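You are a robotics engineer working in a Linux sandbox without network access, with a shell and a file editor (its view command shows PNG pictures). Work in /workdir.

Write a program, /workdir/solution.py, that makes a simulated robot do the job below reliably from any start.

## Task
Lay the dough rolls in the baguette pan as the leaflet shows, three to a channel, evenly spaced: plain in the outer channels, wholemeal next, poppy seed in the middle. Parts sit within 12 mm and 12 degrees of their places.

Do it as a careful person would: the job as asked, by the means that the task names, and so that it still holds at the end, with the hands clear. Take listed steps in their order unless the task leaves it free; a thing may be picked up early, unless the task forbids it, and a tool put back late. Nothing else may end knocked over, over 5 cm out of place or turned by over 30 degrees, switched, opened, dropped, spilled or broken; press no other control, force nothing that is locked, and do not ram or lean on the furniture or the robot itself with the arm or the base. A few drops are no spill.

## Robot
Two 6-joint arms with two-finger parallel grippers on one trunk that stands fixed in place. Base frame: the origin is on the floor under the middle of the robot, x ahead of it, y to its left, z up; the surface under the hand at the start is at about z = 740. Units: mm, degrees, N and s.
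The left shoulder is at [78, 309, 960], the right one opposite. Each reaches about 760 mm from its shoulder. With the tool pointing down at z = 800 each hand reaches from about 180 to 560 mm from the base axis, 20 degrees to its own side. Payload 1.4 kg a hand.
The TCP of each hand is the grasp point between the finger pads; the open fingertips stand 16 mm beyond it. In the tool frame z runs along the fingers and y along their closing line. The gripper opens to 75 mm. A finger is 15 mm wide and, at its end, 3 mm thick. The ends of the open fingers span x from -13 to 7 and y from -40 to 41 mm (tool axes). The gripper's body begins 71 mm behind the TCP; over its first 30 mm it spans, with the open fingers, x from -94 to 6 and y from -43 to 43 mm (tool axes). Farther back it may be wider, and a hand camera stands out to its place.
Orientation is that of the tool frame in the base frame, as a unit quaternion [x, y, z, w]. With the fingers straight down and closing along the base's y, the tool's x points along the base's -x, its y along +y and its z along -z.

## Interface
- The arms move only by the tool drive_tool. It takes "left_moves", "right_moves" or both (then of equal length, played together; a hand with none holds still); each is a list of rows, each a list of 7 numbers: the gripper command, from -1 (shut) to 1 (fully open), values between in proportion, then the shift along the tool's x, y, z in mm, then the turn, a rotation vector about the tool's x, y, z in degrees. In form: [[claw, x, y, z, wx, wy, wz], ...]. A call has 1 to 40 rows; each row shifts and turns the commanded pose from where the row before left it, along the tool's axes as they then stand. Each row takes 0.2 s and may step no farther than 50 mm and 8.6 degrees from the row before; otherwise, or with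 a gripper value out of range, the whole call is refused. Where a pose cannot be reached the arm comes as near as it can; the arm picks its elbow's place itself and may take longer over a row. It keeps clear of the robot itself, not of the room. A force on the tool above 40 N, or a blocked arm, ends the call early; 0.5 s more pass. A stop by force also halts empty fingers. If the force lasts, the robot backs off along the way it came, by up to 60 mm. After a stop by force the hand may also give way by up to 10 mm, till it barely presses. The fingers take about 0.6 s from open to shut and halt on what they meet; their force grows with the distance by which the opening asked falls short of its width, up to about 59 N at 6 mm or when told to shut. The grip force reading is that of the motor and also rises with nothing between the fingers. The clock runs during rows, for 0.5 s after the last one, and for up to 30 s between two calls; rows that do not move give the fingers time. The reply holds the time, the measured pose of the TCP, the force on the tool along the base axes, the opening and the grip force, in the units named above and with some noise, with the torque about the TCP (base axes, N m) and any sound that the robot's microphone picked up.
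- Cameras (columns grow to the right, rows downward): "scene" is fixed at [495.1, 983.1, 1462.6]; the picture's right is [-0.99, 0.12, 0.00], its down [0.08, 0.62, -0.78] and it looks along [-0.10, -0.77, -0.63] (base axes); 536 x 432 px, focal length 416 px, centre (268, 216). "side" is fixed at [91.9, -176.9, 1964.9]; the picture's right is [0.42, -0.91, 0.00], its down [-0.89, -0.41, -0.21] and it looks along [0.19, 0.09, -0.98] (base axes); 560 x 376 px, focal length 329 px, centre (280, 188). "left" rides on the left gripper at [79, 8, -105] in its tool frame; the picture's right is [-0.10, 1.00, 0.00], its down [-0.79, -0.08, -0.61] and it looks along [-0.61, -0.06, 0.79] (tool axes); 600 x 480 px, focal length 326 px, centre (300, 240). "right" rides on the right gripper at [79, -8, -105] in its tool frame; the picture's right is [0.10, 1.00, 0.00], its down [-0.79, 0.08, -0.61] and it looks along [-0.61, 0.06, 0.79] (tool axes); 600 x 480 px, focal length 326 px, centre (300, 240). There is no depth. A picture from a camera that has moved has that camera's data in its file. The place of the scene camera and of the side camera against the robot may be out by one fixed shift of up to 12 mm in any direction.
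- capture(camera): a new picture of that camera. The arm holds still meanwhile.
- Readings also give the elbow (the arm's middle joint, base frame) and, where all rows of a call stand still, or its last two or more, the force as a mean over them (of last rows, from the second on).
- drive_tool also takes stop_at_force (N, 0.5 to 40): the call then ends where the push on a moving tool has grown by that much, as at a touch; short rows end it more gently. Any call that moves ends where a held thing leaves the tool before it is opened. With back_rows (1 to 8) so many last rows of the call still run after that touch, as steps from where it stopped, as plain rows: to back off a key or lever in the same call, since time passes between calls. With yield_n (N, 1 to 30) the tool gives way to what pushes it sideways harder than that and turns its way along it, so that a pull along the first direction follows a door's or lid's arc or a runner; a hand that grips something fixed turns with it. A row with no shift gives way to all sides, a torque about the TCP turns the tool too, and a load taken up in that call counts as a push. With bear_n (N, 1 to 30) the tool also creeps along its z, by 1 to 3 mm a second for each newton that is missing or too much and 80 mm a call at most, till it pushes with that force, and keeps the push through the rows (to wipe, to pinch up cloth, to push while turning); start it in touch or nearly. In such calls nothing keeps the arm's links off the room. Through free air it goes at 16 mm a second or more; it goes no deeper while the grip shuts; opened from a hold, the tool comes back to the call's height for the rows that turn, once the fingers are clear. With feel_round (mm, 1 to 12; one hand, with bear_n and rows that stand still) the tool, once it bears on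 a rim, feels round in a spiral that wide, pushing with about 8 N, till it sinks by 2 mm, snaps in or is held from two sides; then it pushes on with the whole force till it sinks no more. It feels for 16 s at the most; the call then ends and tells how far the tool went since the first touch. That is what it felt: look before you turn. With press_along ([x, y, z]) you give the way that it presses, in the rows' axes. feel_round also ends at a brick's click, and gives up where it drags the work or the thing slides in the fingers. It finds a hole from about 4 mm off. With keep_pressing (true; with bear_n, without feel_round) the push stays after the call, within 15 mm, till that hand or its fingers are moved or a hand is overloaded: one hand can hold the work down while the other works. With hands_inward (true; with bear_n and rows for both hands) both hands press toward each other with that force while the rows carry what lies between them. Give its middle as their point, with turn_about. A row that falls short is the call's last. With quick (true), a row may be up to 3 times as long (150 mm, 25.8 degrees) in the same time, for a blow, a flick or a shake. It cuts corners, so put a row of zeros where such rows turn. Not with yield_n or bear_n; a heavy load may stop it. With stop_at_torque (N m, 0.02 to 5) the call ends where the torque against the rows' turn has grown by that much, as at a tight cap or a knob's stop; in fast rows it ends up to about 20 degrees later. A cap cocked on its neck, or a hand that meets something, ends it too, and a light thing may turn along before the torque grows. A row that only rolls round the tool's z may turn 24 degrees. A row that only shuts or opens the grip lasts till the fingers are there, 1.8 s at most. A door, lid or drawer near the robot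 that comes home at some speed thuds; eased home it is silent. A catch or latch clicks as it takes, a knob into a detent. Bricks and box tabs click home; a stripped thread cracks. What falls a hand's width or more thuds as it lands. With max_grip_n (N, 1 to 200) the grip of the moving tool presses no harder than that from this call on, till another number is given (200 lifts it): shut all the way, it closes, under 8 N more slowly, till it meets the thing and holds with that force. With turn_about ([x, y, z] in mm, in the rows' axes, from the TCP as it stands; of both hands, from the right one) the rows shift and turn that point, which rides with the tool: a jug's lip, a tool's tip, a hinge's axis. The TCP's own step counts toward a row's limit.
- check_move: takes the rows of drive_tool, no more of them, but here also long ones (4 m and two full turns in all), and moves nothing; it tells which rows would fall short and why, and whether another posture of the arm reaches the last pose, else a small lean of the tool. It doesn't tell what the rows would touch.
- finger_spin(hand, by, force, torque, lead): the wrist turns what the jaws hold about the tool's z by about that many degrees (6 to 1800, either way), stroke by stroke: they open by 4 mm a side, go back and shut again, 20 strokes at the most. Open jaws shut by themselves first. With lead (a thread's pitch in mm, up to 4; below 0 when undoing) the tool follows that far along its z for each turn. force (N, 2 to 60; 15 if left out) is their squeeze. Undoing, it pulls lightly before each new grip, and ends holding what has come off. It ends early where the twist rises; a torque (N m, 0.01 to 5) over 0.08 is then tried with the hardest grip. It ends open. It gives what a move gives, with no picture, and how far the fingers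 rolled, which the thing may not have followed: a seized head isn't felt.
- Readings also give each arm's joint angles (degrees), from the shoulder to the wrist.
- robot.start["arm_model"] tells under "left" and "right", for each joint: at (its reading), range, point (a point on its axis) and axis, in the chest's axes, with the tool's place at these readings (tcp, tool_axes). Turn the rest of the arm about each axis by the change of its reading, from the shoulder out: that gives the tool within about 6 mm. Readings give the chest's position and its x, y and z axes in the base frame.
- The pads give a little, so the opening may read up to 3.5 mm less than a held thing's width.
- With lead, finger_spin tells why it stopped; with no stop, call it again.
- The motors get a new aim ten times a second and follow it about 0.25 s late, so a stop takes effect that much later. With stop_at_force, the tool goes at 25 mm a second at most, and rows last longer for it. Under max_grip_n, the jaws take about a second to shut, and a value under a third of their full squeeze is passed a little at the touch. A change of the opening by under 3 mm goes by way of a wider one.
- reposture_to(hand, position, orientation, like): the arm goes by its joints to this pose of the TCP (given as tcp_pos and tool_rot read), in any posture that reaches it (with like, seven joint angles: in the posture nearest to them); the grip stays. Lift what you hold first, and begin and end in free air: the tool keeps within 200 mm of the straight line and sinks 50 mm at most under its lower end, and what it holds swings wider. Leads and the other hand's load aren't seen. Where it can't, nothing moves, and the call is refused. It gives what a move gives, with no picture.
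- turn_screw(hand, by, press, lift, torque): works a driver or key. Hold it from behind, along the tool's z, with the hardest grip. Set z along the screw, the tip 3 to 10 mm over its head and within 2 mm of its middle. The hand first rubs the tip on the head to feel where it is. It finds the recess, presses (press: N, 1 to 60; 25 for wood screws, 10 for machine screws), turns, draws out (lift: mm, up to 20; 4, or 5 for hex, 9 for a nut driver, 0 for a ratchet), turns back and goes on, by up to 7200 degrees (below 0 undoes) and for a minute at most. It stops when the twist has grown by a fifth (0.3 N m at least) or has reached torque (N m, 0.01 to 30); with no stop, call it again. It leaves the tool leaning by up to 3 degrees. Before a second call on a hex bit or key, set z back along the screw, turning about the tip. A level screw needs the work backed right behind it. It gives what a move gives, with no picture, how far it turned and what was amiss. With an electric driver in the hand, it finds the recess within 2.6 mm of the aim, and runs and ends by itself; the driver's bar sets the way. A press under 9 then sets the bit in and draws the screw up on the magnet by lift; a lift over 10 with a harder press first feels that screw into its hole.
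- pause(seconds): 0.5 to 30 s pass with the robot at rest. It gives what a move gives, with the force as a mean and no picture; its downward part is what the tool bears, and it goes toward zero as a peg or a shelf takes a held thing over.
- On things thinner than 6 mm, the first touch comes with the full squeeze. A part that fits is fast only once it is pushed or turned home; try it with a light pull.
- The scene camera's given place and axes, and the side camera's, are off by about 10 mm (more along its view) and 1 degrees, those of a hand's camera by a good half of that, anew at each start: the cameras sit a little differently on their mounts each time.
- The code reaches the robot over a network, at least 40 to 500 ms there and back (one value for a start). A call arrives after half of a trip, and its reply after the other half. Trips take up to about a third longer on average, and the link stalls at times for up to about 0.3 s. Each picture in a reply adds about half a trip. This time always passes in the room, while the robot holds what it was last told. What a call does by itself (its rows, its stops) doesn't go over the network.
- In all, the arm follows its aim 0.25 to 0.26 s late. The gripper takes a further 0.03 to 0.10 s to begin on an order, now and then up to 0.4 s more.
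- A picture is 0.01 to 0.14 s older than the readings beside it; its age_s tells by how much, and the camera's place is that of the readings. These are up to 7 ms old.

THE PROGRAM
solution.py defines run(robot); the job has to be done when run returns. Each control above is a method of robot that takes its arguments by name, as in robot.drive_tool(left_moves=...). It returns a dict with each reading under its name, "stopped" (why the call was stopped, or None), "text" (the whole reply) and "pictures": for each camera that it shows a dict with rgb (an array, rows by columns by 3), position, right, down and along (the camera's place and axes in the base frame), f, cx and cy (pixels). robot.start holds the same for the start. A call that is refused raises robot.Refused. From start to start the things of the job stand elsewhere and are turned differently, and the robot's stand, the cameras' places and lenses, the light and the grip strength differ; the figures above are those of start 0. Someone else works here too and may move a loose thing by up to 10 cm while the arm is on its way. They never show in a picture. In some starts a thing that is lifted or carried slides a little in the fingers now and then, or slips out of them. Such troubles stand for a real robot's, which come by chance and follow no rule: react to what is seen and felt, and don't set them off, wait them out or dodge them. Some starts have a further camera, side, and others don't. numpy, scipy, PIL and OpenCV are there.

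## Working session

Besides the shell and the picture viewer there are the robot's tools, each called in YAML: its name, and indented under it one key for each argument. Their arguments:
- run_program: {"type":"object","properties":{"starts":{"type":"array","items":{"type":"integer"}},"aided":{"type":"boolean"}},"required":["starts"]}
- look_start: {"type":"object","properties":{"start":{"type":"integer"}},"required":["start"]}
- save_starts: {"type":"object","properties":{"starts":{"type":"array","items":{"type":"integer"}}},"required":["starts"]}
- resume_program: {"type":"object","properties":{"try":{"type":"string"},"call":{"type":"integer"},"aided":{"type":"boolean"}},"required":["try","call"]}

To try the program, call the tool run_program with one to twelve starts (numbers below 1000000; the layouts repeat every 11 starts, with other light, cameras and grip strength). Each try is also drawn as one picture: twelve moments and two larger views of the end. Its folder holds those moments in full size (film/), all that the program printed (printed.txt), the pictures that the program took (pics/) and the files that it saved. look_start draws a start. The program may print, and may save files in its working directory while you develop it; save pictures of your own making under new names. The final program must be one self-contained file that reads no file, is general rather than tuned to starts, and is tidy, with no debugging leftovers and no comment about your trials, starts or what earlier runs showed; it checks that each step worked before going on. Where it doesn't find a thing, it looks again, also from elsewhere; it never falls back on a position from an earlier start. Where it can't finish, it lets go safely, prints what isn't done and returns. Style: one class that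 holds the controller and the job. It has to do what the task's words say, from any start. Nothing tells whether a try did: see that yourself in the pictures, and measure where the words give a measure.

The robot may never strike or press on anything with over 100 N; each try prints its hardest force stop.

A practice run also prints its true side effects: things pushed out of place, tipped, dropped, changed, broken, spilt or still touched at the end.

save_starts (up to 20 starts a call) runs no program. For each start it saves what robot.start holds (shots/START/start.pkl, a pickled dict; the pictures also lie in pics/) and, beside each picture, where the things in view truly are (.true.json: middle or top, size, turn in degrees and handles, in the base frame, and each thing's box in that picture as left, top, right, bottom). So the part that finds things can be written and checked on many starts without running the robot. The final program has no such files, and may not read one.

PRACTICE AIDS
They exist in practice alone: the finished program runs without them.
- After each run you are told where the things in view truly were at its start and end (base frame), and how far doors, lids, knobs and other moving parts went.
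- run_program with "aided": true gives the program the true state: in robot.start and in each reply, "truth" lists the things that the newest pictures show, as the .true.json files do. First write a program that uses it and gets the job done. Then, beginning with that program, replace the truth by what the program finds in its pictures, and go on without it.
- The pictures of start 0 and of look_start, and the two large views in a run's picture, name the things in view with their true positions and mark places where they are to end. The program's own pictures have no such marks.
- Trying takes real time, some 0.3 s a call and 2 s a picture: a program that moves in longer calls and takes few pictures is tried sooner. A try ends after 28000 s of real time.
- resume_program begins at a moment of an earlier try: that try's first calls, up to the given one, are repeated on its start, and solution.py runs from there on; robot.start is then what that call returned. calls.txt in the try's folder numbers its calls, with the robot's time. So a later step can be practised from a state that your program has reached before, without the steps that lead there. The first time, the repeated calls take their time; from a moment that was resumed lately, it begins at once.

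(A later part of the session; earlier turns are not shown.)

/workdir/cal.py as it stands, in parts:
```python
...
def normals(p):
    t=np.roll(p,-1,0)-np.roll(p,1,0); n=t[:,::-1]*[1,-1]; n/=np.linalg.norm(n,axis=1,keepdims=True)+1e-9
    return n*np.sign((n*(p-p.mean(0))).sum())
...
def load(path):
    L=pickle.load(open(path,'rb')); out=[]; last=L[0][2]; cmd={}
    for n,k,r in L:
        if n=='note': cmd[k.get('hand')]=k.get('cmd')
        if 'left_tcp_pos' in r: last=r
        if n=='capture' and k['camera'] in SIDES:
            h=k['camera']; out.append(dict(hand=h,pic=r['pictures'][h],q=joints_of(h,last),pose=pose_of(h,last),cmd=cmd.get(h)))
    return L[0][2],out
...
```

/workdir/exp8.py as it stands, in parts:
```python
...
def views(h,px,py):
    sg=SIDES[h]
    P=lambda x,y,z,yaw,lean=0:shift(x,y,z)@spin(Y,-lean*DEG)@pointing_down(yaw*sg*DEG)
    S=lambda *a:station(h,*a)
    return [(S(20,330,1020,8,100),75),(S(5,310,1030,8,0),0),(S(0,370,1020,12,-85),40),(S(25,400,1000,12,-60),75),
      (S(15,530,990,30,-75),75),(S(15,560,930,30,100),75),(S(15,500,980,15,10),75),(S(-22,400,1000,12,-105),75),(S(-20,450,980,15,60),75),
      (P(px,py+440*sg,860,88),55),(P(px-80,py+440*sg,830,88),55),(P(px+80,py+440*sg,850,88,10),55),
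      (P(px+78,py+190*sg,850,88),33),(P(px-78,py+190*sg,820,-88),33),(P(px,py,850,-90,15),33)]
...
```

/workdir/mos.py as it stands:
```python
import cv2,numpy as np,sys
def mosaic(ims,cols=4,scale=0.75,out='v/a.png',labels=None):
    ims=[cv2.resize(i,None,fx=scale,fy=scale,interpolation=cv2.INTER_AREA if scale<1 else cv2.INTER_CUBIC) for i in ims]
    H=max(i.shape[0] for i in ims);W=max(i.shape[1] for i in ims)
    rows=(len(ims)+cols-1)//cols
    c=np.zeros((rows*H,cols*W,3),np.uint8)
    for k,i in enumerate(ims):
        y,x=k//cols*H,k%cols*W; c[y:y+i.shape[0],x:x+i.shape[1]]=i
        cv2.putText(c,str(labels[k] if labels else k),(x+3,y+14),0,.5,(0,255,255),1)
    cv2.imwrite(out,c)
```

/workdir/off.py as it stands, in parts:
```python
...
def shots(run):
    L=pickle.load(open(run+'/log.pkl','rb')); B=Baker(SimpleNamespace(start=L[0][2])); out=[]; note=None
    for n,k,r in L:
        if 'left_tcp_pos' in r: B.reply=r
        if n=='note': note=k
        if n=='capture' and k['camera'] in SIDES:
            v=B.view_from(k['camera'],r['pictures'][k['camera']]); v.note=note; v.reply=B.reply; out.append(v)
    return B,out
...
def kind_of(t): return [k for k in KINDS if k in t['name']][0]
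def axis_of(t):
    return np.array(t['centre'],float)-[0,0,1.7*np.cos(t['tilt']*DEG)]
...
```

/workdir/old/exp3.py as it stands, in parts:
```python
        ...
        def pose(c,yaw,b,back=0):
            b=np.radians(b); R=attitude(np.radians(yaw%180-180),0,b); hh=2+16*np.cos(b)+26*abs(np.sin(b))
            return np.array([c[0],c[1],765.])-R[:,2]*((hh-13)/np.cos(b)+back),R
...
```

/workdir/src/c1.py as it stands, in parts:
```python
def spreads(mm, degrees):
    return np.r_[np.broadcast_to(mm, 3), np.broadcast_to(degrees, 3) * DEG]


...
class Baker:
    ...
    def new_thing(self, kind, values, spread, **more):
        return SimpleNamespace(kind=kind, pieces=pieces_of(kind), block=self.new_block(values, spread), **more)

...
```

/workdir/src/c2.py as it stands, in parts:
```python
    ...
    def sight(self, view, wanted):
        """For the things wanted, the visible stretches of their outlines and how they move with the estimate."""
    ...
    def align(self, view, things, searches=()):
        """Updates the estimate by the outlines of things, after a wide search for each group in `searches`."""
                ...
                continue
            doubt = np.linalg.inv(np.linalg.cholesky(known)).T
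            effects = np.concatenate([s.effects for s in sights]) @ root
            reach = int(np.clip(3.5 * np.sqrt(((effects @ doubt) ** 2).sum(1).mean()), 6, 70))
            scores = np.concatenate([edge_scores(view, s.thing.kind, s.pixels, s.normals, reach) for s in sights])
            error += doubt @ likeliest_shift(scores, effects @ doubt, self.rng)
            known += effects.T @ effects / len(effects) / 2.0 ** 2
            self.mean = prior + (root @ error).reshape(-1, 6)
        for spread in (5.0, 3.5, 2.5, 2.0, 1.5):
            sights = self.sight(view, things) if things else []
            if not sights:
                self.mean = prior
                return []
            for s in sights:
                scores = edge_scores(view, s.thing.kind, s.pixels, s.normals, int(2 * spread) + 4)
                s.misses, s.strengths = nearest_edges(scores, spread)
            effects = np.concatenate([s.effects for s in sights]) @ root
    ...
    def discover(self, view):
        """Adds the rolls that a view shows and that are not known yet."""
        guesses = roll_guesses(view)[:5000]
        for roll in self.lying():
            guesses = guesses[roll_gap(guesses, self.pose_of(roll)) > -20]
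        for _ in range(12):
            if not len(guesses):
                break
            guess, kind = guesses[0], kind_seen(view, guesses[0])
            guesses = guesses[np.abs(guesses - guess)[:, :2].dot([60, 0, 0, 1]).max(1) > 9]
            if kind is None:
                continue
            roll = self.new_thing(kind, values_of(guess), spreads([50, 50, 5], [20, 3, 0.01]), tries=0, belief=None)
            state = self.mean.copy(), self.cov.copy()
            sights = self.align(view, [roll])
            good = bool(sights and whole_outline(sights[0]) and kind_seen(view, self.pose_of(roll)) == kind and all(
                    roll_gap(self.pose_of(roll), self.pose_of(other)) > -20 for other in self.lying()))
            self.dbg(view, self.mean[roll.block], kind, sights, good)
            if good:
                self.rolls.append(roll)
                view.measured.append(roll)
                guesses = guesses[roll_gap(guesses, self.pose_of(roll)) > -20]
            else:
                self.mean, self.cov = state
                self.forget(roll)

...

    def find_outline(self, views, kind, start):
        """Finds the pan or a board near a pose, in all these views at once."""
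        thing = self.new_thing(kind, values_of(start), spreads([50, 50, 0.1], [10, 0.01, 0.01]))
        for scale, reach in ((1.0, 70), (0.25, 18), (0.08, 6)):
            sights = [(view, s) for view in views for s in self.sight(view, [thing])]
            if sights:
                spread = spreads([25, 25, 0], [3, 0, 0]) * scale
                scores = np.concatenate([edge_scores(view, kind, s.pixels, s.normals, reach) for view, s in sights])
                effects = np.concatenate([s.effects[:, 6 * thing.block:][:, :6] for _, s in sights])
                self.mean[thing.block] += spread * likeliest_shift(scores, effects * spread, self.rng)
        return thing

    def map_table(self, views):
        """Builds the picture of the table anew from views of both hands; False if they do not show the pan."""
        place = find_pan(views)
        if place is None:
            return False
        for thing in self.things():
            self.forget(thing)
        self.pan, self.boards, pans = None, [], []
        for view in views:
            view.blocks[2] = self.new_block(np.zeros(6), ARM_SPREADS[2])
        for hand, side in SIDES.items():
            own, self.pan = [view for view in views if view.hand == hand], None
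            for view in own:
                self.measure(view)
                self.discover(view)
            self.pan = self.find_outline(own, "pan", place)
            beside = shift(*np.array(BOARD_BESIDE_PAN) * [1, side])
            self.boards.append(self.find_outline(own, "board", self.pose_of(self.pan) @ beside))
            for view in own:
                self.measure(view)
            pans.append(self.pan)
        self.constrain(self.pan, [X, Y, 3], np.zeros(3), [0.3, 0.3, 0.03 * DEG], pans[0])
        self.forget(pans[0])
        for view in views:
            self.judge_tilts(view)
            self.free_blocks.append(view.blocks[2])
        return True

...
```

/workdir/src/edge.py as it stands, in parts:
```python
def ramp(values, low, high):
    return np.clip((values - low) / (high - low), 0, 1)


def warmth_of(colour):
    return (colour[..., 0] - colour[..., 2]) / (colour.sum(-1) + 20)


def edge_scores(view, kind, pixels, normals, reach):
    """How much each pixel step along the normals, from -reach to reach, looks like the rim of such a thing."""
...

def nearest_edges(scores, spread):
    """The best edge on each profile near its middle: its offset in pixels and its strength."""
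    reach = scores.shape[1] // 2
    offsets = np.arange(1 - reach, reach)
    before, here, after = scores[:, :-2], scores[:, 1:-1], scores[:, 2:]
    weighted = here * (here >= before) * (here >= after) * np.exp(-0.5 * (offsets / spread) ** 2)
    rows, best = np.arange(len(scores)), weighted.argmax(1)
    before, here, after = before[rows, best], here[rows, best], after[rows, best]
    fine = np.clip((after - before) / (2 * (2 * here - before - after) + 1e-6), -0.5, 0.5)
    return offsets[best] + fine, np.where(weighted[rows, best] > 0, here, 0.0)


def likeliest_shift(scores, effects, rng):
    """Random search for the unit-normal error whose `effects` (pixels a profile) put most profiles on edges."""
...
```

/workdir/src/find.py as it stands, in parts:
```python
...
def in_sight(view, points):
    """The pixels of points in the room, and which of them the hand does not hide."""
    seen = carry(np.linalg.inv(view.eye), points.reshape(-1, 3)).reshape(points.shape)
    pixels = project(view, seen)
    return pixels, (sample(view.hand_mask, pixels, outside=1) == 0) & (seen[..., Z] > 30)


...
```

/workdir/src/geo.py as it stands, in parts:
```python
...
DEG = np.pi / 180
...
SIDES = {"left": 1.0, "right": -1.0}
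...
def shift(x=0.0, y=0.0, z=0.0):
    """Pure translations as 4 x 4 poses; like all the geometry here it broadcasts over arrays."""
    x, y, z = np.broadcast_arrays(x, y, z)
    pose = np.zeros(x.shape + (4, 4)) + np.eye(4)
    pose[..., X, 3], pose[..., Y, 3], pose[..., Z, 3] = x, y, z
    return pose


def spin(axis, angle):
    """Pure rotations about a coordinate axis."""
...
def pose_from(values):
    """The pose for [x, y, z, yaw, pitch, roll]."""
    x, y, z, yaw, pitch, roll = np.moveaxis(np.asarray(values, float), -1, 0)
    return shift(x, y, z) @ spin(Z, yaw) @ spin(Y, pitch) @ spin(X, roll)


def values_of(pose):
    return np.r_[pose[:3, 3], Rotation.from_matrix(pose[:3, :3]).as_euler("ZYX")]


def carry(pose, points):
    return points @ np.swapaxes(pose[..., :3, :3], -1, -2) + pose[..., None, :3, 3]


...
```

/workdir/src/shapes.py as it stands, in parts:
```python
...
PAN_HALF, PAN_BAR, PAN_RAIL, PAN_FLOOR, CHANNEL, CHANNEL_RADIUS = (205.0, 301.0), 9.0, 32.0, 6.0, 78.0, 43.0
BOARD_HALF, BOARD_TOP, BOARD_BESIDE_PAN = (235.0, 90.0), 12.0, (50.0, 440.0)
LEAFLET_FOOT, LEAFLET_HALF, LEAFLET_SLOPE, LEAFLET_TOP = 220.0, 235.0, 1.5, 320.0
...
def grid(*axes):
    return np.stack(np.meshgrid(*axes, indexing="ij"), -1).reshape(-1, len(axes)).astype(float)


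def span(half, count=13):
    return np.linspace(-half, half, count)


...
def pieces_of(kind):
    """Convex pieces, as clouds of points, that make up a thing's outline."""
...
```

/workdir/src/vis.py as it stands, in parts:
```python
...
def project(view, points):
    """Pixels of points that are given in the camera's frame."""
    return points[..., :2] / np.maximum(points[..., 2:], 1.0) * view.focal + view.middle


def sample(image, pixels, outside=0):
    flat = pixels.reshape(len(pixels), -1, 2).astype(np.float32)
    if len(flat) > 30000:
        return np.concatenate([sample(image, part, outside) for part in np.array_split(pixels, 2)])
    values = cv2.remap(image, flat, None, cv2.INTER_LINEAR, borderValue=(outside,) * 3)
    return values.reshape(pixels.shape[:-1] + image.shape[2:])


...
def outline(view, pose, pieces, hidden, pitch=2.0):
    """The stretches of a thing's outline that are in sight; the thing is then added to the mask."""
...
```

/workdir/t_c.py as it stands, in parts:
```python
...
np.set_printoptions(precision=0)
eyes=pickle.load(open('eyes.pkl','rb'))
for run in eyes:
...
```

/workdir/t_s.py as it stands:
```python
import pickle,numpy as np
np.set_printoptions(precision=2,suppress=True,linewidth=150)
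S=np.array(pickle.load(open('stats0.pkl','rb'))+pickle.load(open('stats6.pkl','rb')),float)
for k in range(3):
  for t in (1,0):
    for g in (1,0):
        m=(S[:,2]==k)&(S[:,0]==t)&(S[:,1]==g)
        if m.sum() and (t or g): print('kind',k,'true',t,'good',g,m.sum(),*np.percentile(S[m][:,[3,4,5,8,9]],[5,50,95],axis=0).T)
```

View /workdir/v/a.png

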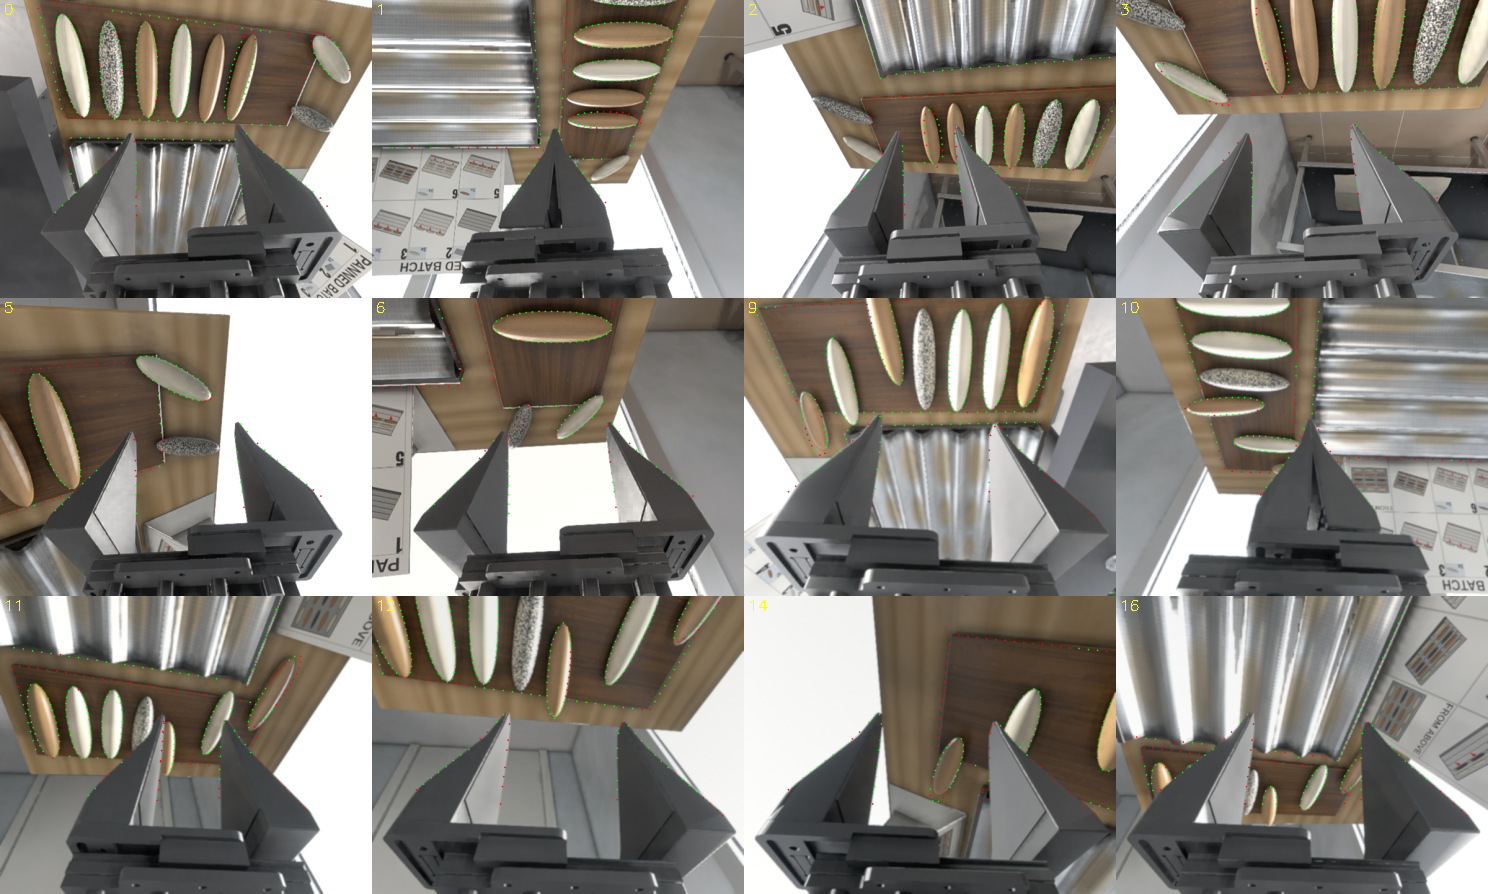

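```bash
cd /workdir; cat > t_f.py <<'E'
exec(open('off.py').read())
eyes=pickle.load(open('eyes.pkl','rb')); D=[]; BD=[]
for run in eyes:
    B,V=shots(run); T=[t for t in B.robot.start['truth'] if 'roll' in t['name']]; pan=[t for t in B.robot.start['truth'] if 'pan' in t['name']][0]['centre']
    for i,(v,(e,n)) in enumerate(zip(V,eyes[run])):
        if n<2: continue
        v.eye=e; hid=v.hand_mask.copy(); v.items=[]; v.run=run; v.i=i; v.pan=pan
        for t in sorted(T,key=lambda t:np.linalg.norm(axis_of(t)-e[:3,3])):
            W=pose_from([*axis_of(t),t['yaw']*DEG,0,0]); P=np.linalg.inv(e)@W
            pts,px,nm=outline(v,P,pieces_of('plain'),hid)
            if np.linalg.norm(P[:3,3])<450 and len(pts)>10 and (t['tilt']<4 or t['tilt']>20): v.items.append(SimpleNamespace(kind=kind_of(t),pose=W,pts=pts,px=px,nm=nm,table=t['centre'][2]<762))
        v.hid=hid; del v.reply; D.append(v)
pickle.dump(D,open('bench.pkl','wb'))
# board profile
from scipy.optimize import least_squares
ims=[]
for run in list(eyes)[::2]:
  for h,sg in SIDES.items():
    rows=[]
    for v in D:
        if v.run==run and v.hand==h and len(rows)<9:
            ys=np.arange(320,570,.5); P=np.stack(np.broadcast_arrays(v.pan[0]+np.arange(215,245,3.)[:,None],v.pan[1]+sg*ys[None],752.),-1)
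            px,ok=in_sight(v,P); c=sample(v.rgb,px).mean(0)*ok.all(0)[:,None]; c=c/max(np.percentile(c,90),1)*230
            if ok.mean()>.6:
                r=np.repeat(c[None],10,0); x=int(np.clip((abs(v.eye[1,3]-v.pan[1])-320)*2,0,497)); r[:,x:x+3]=(0,255,0); rows.append(r)
    if rows:
        im=np.clip(np.concatenate(rows),0,255).astype(np.uint8)[...,::-1].copy(); im[:3,::20]=255; ims.append(im)
mosaic(ims[:8],cols=2,scale=1.5)
E
python t_f.py
```

```text
(no output)
```

View /workdir/v/a.png

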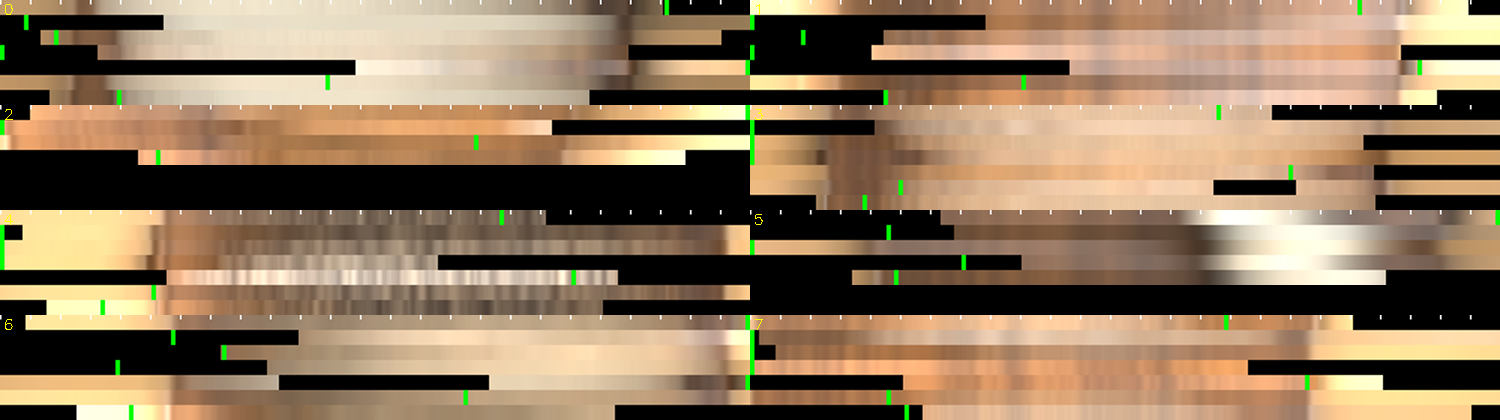

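```bash
cd /workdir; sed -i 's/(235.0, 90.0)/(237.0, 93.0)/' src/shapes.py; cat > t_g.py <<'E'
exec(open('off.py').read())
D=pickle.load(open('bench.pkl','rb')); rng=np.random.default_rng(0)
for run in sorted({v.run for v in D}):
  out=[]
  for h,sg in SIDES.items():
    V=[v for v in D if v.run==run and v.hand==h]; pan=V[0].pan; p=np.array([pan[0]+50,pan[1]+440*sg,0,237,93.])
    def pix(v,p,pts): return project(v,carry(np.linalg.inv(v.eye)@shift(p[0],p[1],740)@spin(Z,p[2]*DEG),pts*[p[3],p[4],1]))
    for sc,reach in ((1,60),(.25,16),(.1,7),(.05,6)):
        E=[];S=[]; spread=np.array([25,25,3,4,2.])*(np.array([sc,sc,sc,min(1,sc*5),min(1,sc*5)]))
        for v in V:
            pts,px,nm=outline(v,np.linalg.inv(v.eye)@shift(p[0],p[1],740)@spin(Z,p[2]*DEG),[grid(span(p[3]),span(p[4]),[0,12])],v.hid.copy(),3)
            if len(pts)<3: continue
            pts=pts/[p[3],p[4],1]; E.append(np.stack([((pix(v,p+d*1e-3,pts)-pix(v,p,pts))*nm[:,2]).sum(1)*1e3 for d in np.diag(spread)],1)); S.append(edge_scores(v,'board',px,nm,reach))
        p=p+spread*likeliest_shift(np.concatenate(S),np.concatenate(E),rng)
    out.append(p-[pan[0],pan[1],0,0,0])
  print(run[14:],*out)
E
python t_g.py
cat > t_h.py <<'E'
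exec(open('off.py').read())
if len(sys.argv)>1: exec(open(sys.argv[1]).read())
D=pickle.load(open('bench.pkl','rb')); R={}
for v in D:
    for it in v.items:
        S=edge_scores(v,it.kind,it.px,it.nm,12); m,st=nearest_edges(S,5.); m2,st2=nearest_edges(S,1.5)
        R.setdefault((it.kind,it.table),[]).append((np.mean(np.abs(m)<1.5),np.mean((np.abs(m2)<1.5)&(st2>.45)),np.median(m2),np.median(np.abs(m2-np.median(m2))),np.median(st2),np.mean(S[:,[2,3,4,20,21,22]]>.45)))
np.set_printoptions(precision=2)
for k in sorted(R): print(k,len(R[k]),'p5',np.percentile(R[k],5,axis=0)[:2],'med',np.median(R[k],0))
E
python t_h.py
```

```text
0 [ 61.  429.5   2.8 237.9  94.5] [  48.6 -431.1   -3.9  237.4   94.4]
1 [ 52.1 457.5  -5.  238.6  93.6] [  48.1 -435.1    1.7  237.3   94.5]
10 [ 37.2 418.7  -0.9 237.5  93.9] [  51.5 -440.5    0.8  237.    93.1]
2 [ 73.6 461.5  -3.5 237.2  93.5] [  33.4 -466.8   -2.   237.9   93.8]
3 [ 34.5 465.    0.5 238.5  94.5] [  67.3 -443.3   -4.9  236.7   93.8]
5 [ 45.2 443.1   3.4 238.2  94.1] [  39.8 -429.4   -1.8  235.9   94.4]
6 [ 90.2 464.    2.  237.2  94.8] [  33.9 -416.4    0.7  241.5   93.6]
8 [ 53.7 436.2  -2.2 236.7  93.3] [  48.2 -466.1   -3.5  236.    93.7]
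9 [ 39.5 442.6   0.1 236.7  94.5] [  49.6 -427.7   -1.7  236.7   93.6]
('plain', False) 310 p5 [0.9  0.88] med [1.   1.   0.02 0.3  2.15 0.25]
('plain', True) 2 p5 [0.2  0.44] med [0.53 0.65 0.23 1.   1.23 0.15]
('poppy', False) 120 p5 [0.46 0.44] med [0.82 0.83 0.19 0.55 0.98 0.16]
('poppy', True) 7 p5 [0.18 0.17] med [ 0.55  0.58 -0.23  1.06  0.92  0.12]
('wholemeal', False) 292 p5 [0.71 0.72] med [ 0.97  1.   -0.11  0.29  2.18  0.54]
('wholemeal', True) 20 p5 [0.15 0.23] med [ 0.51  0.57 -1.08  1.02  1.32  0.63]
```

```bash
cd /workdir; sed -i 's/(237.0, 93.0)/(237.5, 94.0)/; s/(50.0, 440.0)/(55.0, 440.0)/' src/shapes.py; cat > var1.py <<'E'
A=[float(x) for x in sys.argv[2].split(',')]
def edge_scores(view, kind, pixels, normals, reach):
    steps = np.arange(-reach - 9, reach + 10)
    strips = sample(view.rgb, pixels[:, :, None] + normals[:, :, None] * steps[:, None])
    colour = strips.mean(1)
    def band(values, first, last):
        return sum(values[:, 9 + step:][:, :2 * reach + 1] for step in range(first, last + 1)) / (last + 1 - first)
    level = band(colour.mean(-1), -7, 7) / 2 + colour.mean((1, 2))[:, None] / 2 + 25
    def rise(values,w=2): return 2*(band(values, 1, w) - band(values, -w, -1))
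    light, warmth = rise(colour.mean(-1))/level, rise(colour[..., 0] - colour[..., 2])/level
    L=strips.mean(-1); grain=np.abs(L[:,1:-1]*2-L[:,2:]-L[:,:-2]).mean(1)/2 if A[4] else L.std(1)
    warm_inside = ramp(warmth_of(band(colour, -9,-2)), 0.06, 0.12)
    speckled = ramp(band(grain, -9, -2) / level, A[3]/2, A[3])
    if kind == "poppy":
        scores = (A[0]*np.maximum(rise(warmth_of(strips).mean(1)),0) + A[1] * np.maximum(-rise(grain,int(A[5])), 0)/level+A[2]*np.abs(light)) * speckled
    else:
        right = 0.4+0.6*warm_inside if kind == "wholemeal" else 1 - 0.85 * warm_inside
        scores = 6 * np.hypot(light, 1.5 * warmth) * right * (1 - 0.8 * speckled)
    return np.log1p(scores)
E
python t_h.py var1.py 20,4,0,.07,0,2; for a in 20,0,0,.07,0,2 20,4,0,.04,0,2 20,4,2,.05,0,2 10,6,0,.05,0,4 20,6,0,.05,1,3 0,8,0,.05,1,3; do echo $a; python t_h.py var1.py $a | grep poppy; done
```

```text
('plain', False) 310 p5 [0.91 0.91] med [1.   1.   0.04 0.29 2.16 0.26]
('plain', True) 2 p5 [0.28 0.52] med [0.57 0.69 0.34 0.94 1.26 0.15]
('poppy', False) 120 p5 [0.48 0.5 ] med [0.96 0.96 0.67 0.31 1.93 0.17]
('poppy', True) 7 p5 [0.09 0.13] med [ 0.64  0.64 -0.1   0.91  1.53  0.17]
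('wholemeal', False) 292 p5 [0.84 0.86] med [ 0.98  1.   -0.08  0.26  2.2   0.56]
('wholemeal', True) 20 p5 [0.15 0.21] med [ 0.52  0.61 -1.    1.08  1.29  0.64]
20,0,0,.07,0,2
('poppy', False) 120 p5 [0.46 0.44] med [0.94 0.94 0.79 0.33 1.81 0.04]
('poppy', True) 7 p5 [0.08 0.13] med [0.58 0.58 0.25 1.09 1.52 0.07]
20,4,0,.04,0,2
('poppy', False) 120 p5 [0.5  0.48] med [0.97 0.96 0.67 0.3  1.93 0.17]
('poppy', True) 7 p5 [0.19 0.24] med [0.64 0.64 0.23 0.91 1.57 0.19]
20,4,2,.05,0,2
('poppy', False) 120 p5 [0.78 0.8 ] med [1.   1.   0.45 0.3  2.24 0.4 ]
('poppy', True) 7 p5 [0.17 0.29] med [0.61 0.64 0.43 0.94 1.63 0.33]
10,6,0,.05,0,4
('poppy', False) 120 p5 [0.53 0.53] med [0.97 0.97 0.58 0.34 1.6  0.18]
('poppy', True) 7 p5 [0.14 0.19] med [ 0.64  0.7  -0.03  0.84  1.17  0.17]
20,6,0,.05,1,3
('poppy', False) 120 p5 [0.46 0.46] med [0.95 0.95 0.66 0.33 2.01 0.2 ]
('poppy', True) 7 p5 [0.13 0.23] med [ 0.67  0.67 -0.06  1.12  1.61  0.2 ]
0,8,0,.05,1,3
('poppy', False) 120 p5 [0.44 0.44] med [ 0.72  0.74 -0.13  0.82  1.09  0.17]
('poppy', True) 7 p5 [0.15 0.15] med [ 0.43  0.4  -0.71  1.43  0.76  0.15]
```

```bash
cd /workdir; python - <<'E'
s=open('src/edge.py').read()
a=s.index('def edge_scores'); b=s.index('def nearest_edges')
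s=s[:a]+'''def edge_scores(view, kind, pixels, normals, reach):
    """How much each pixel step along the normals, from -reach to reach, looks like the rim of such a thing."""
    steps = np.arange(-reach - 9, reach + 10) + 0.4 * (kind == "poppy")
    strips = sample(view.rgb, pixels[:, :, None] + normals[:, :, None] * steps[:, None])
    colour, grain = strips.mean(1), strips.mean(-1).std(1)

    def band(values, first, last):
        return sum(values[:, 9 + step:][:, :2 * reach + 1] for step in range(first, last + 1)) / (last + 1 - first)

    def rise(values):
        return 2 * (band(values, 1, 2) - band(values, -2, -1))

    level = band(colour.mean(-1), -7, 7) / 2 + colour.mean((1, 2))[:, None] / 2 + 25
    light, warmth = rise(colour.mean(-1)) / level, rise(colour[..., 0] - colour[..., 2]) / level
    warm_inside, warm_outside = (ramp(warmth_of(band(colour, *ends)), 0.06, 0.12) for ends in ((-9, -2), (2, 7)))
    speckled = ramp(band(grain, -9, -2) / level, 0.03, 0.06)
    lighter, warmer = np.maximum(light, 0), np.maximum(warmth, 0)
    if kind == "pan":
        scores = (5 * warmer * warm_outside + 1.5 * lighter * (reach < 10)) * (1 - 0.7 * warm_inside)
    elif kind == "board":
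        scores = 4 * np.maximum(light + warmth / 2, 0) * warm_inside * warm_outside
    elif kind == "fingers":
        scores = 4 * np.hypot(lighter, warmer)
    elif kind == "poppy":
        scores = speckled * (20 * np.maximum(rise(warmth_of(strips).mean(1)), 0) + 1.5 * np.abs(light)
                             + 4 * np.maximum(-rise(grain), 0) / level)
    else:
        right_colour = 0.3 + 0.7 * warm_inside if kind == "wholemeal" else 1 - 0.85 * warm_inside
        scores = 6 * np.hypot(light, 1.5 * warmth) * right_colour * (1 - 0.8 * speckled)
    return np.log1p(scores)


'''+s[b:]
open('src/edge.py','w').write(s)
s=open('src/c2.py').read()
a=s.index('    def find_outline'); b=s.index('    def map_table')
s=s[:a]+'''    def shift_onto_edges(self, views, thing, spread, reach):
        """Moves one thing, by about this spread, to where its outline best fits all these views."""
        sights = [(view, s) for view in views for s in self.sight(view, [thing])]
        if sights:
            scores = np.concatenate([edge_scores(view, thing.kind, s.pixels, s.normals, reach) for view, s in sights])
            effects = np.concatenate([s.effects[:, 6 * thing.block:][:, :6] for _, s in sights])
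            self.mean[thing.block] += spread * likeliest_shift(scores, effects * spread, self.rng)

    def find_outline(self, views, kind, start):
        """Finds the pan or a board near a pose."""
        thing = self.new_thing(kind, values_of(start), spreads([50, 50, 0.1], [10, 0.01, 0.01]))
        for scale, reach in ((1.0, 70), (0.25, 18), (0.08, 6)):
            self.shift_onto_edges(views, thing, spreads([25, 25, 0], [3, 0, 0]) * scale, reach)
        return thing

'''+s[b:]
s=s.replace('''            sights = self.align(view, [roll])
''','''            self.shift_onto_edges([view], roll, spreads([5, 5, 2], [4, 2, 0]), 18)
            sights = self.align(view, [roll])
''').replace("for spread in (5.0, 3.5, 2.5, 2.0, 1.5):","for spread in (4.0, 2.5, 2.0, 1.5) if searches else (2.5, 2.0, 1.5):")
s=s.replace("spreads([50, 50, 5], [20, 3, 0.01])","spreads([50, 50, 6], [20, 5, 0.01])")
open('src/c2.py','w').write(s)
E
python t_e.py 0 1 2 3 5 > o1.txt 2>&1 & python t_e.py 6 8 9 10 > o2.txt 2>&1; wait; cat o1.txt o2.txt; python t_s.py
```

```text
0 17 pan [-2.4  1.2] 0.3 err [ 0.7 -0.  -0.2] [3.8 6.5 0.5] [ 60. 430.] [  51. -433.] wh 31>0(0.5)
1 15 pan [-4.9  7.6] 0.9 err [-0.4  0.4 -0.1] [5.2 1.9 0.8] [ 42. 460.] [  59. -435.] pl 31>0(0.5); MISS po[753.0, 596.0]; MISS wh[726.0, -346.0]
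2 15 pan [0.4 0.3] 0.0 err [ 1.3  0.3 -0. ] [2.4 0.6 1.3] [ 75. 462.] [  37. -470.] po 31>0(0.4)
3 14 pan [-5.6  3.2] 1.0 err [ 1.5  0.7 -0.1] [4.6 2.5 1.4] [ 87. 469.] [  75. -443.] wh 1>-156(0.5); MISS pl[159.0, 507.0]; MISS wh[666.0, 326.0]; MISS wh[675.0, -294.0]
5 15 pan [0.  2.4] 0.6 err [-0.3 -0.  -0.2] [ 5.5 14.8  9.9] [ 42. 440.] [  42. -432.] wh 31>-0(0.5)
6 15 pan [6.4 9.3] 1.8 err [ 1.  -0.  -0.2] [4.4 0.9 0.6] [ 72. 464.] [  53. -415.] MISS po[756.0, 384.0]; MISS wh[200.0, -530.0]; MISS wh[709.0, -418.0]
8 17 pan [ 1.8 -1.9] -0.6 err [ 3.4  0.4 -0.1] [9.5 2.  8.9] [ 61. 437.] [  47. -470.] FALSE pl[538. 225. 767.]; wh 31>-0(0.5)
9 15 pan [-7.2 -7.2] -1.8 err [ 2.8  0.7 -0.2] [7.6 2.3 4.9] [ 53. 439.] [  44. -430.] MISS po[716.0, 366.0]
10 15 pan [-1.2 -6. ] -0.9 err [ 2.  -0.1 -0.1] [ 4.3 11.1  3.6] [ 44. 419.] [  47. -443.] wh 31>0(0.5); po 143>-0(0.5); MISS po[763.0, 244.0]
kind 0 true 1 good 1 53 [0.97 1.   1.  ] [0.05 0.09 0.18] [1.67 2.14 2.41] [0.01 0.04 0.14] [0.01 0.03 0.08]
kind 0 true 1 good 0 59 [0.07 0.9  1.  ] [0.06 0.25 2.15] [0.25 1.58 2.38] [0.02 0.08 0.54] [0.02 0.08 0.5 ]
kind 0 true 0 good 1 1 [0.76 0.76 0.76] [0.87 0.87 0.87] [1.71 1.71 1.71] [0.31 0.31 0.31] [0.17 0.17 0.17]
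kind 1 true 1 good 1 53 [0.83 1.   1.  ] [0.06 0.1  0.43] [1.3  2.16 2.4 ] [0.02 0.06 0.19] [0.02 0.04 0.09]
kind 1 true 1 good 0 132 [0.32 0.6  1.  ] [0.14 0.74 1.84] [0.61 1.46 2.39] [0.02 0.12 0.69] [0.03 0.12 0.5 ]
kind 1 true 0 good 1 2 [0.76 0.77 0.78] [0.31 0.48 0.65] [1.77 1.83 1.88] [0.03 0.06 0.08] [0.06 0.07 0.08]
kind 2 true 1 good 1 23 [0.93 1.   1.  ] [0.1  0.14 0.27] [1.61 2.13 2.4 ] [0.11 0.17 0.26] [0.08 0.1  0.13]
kind 2 true 1 good 0 43 [0.26 0.55 1.  ] [0.11 1.05 3.12] [0.5  1.54 2.28] [0.1  0.18 0.43] [0.09 0.12 0.56]
```

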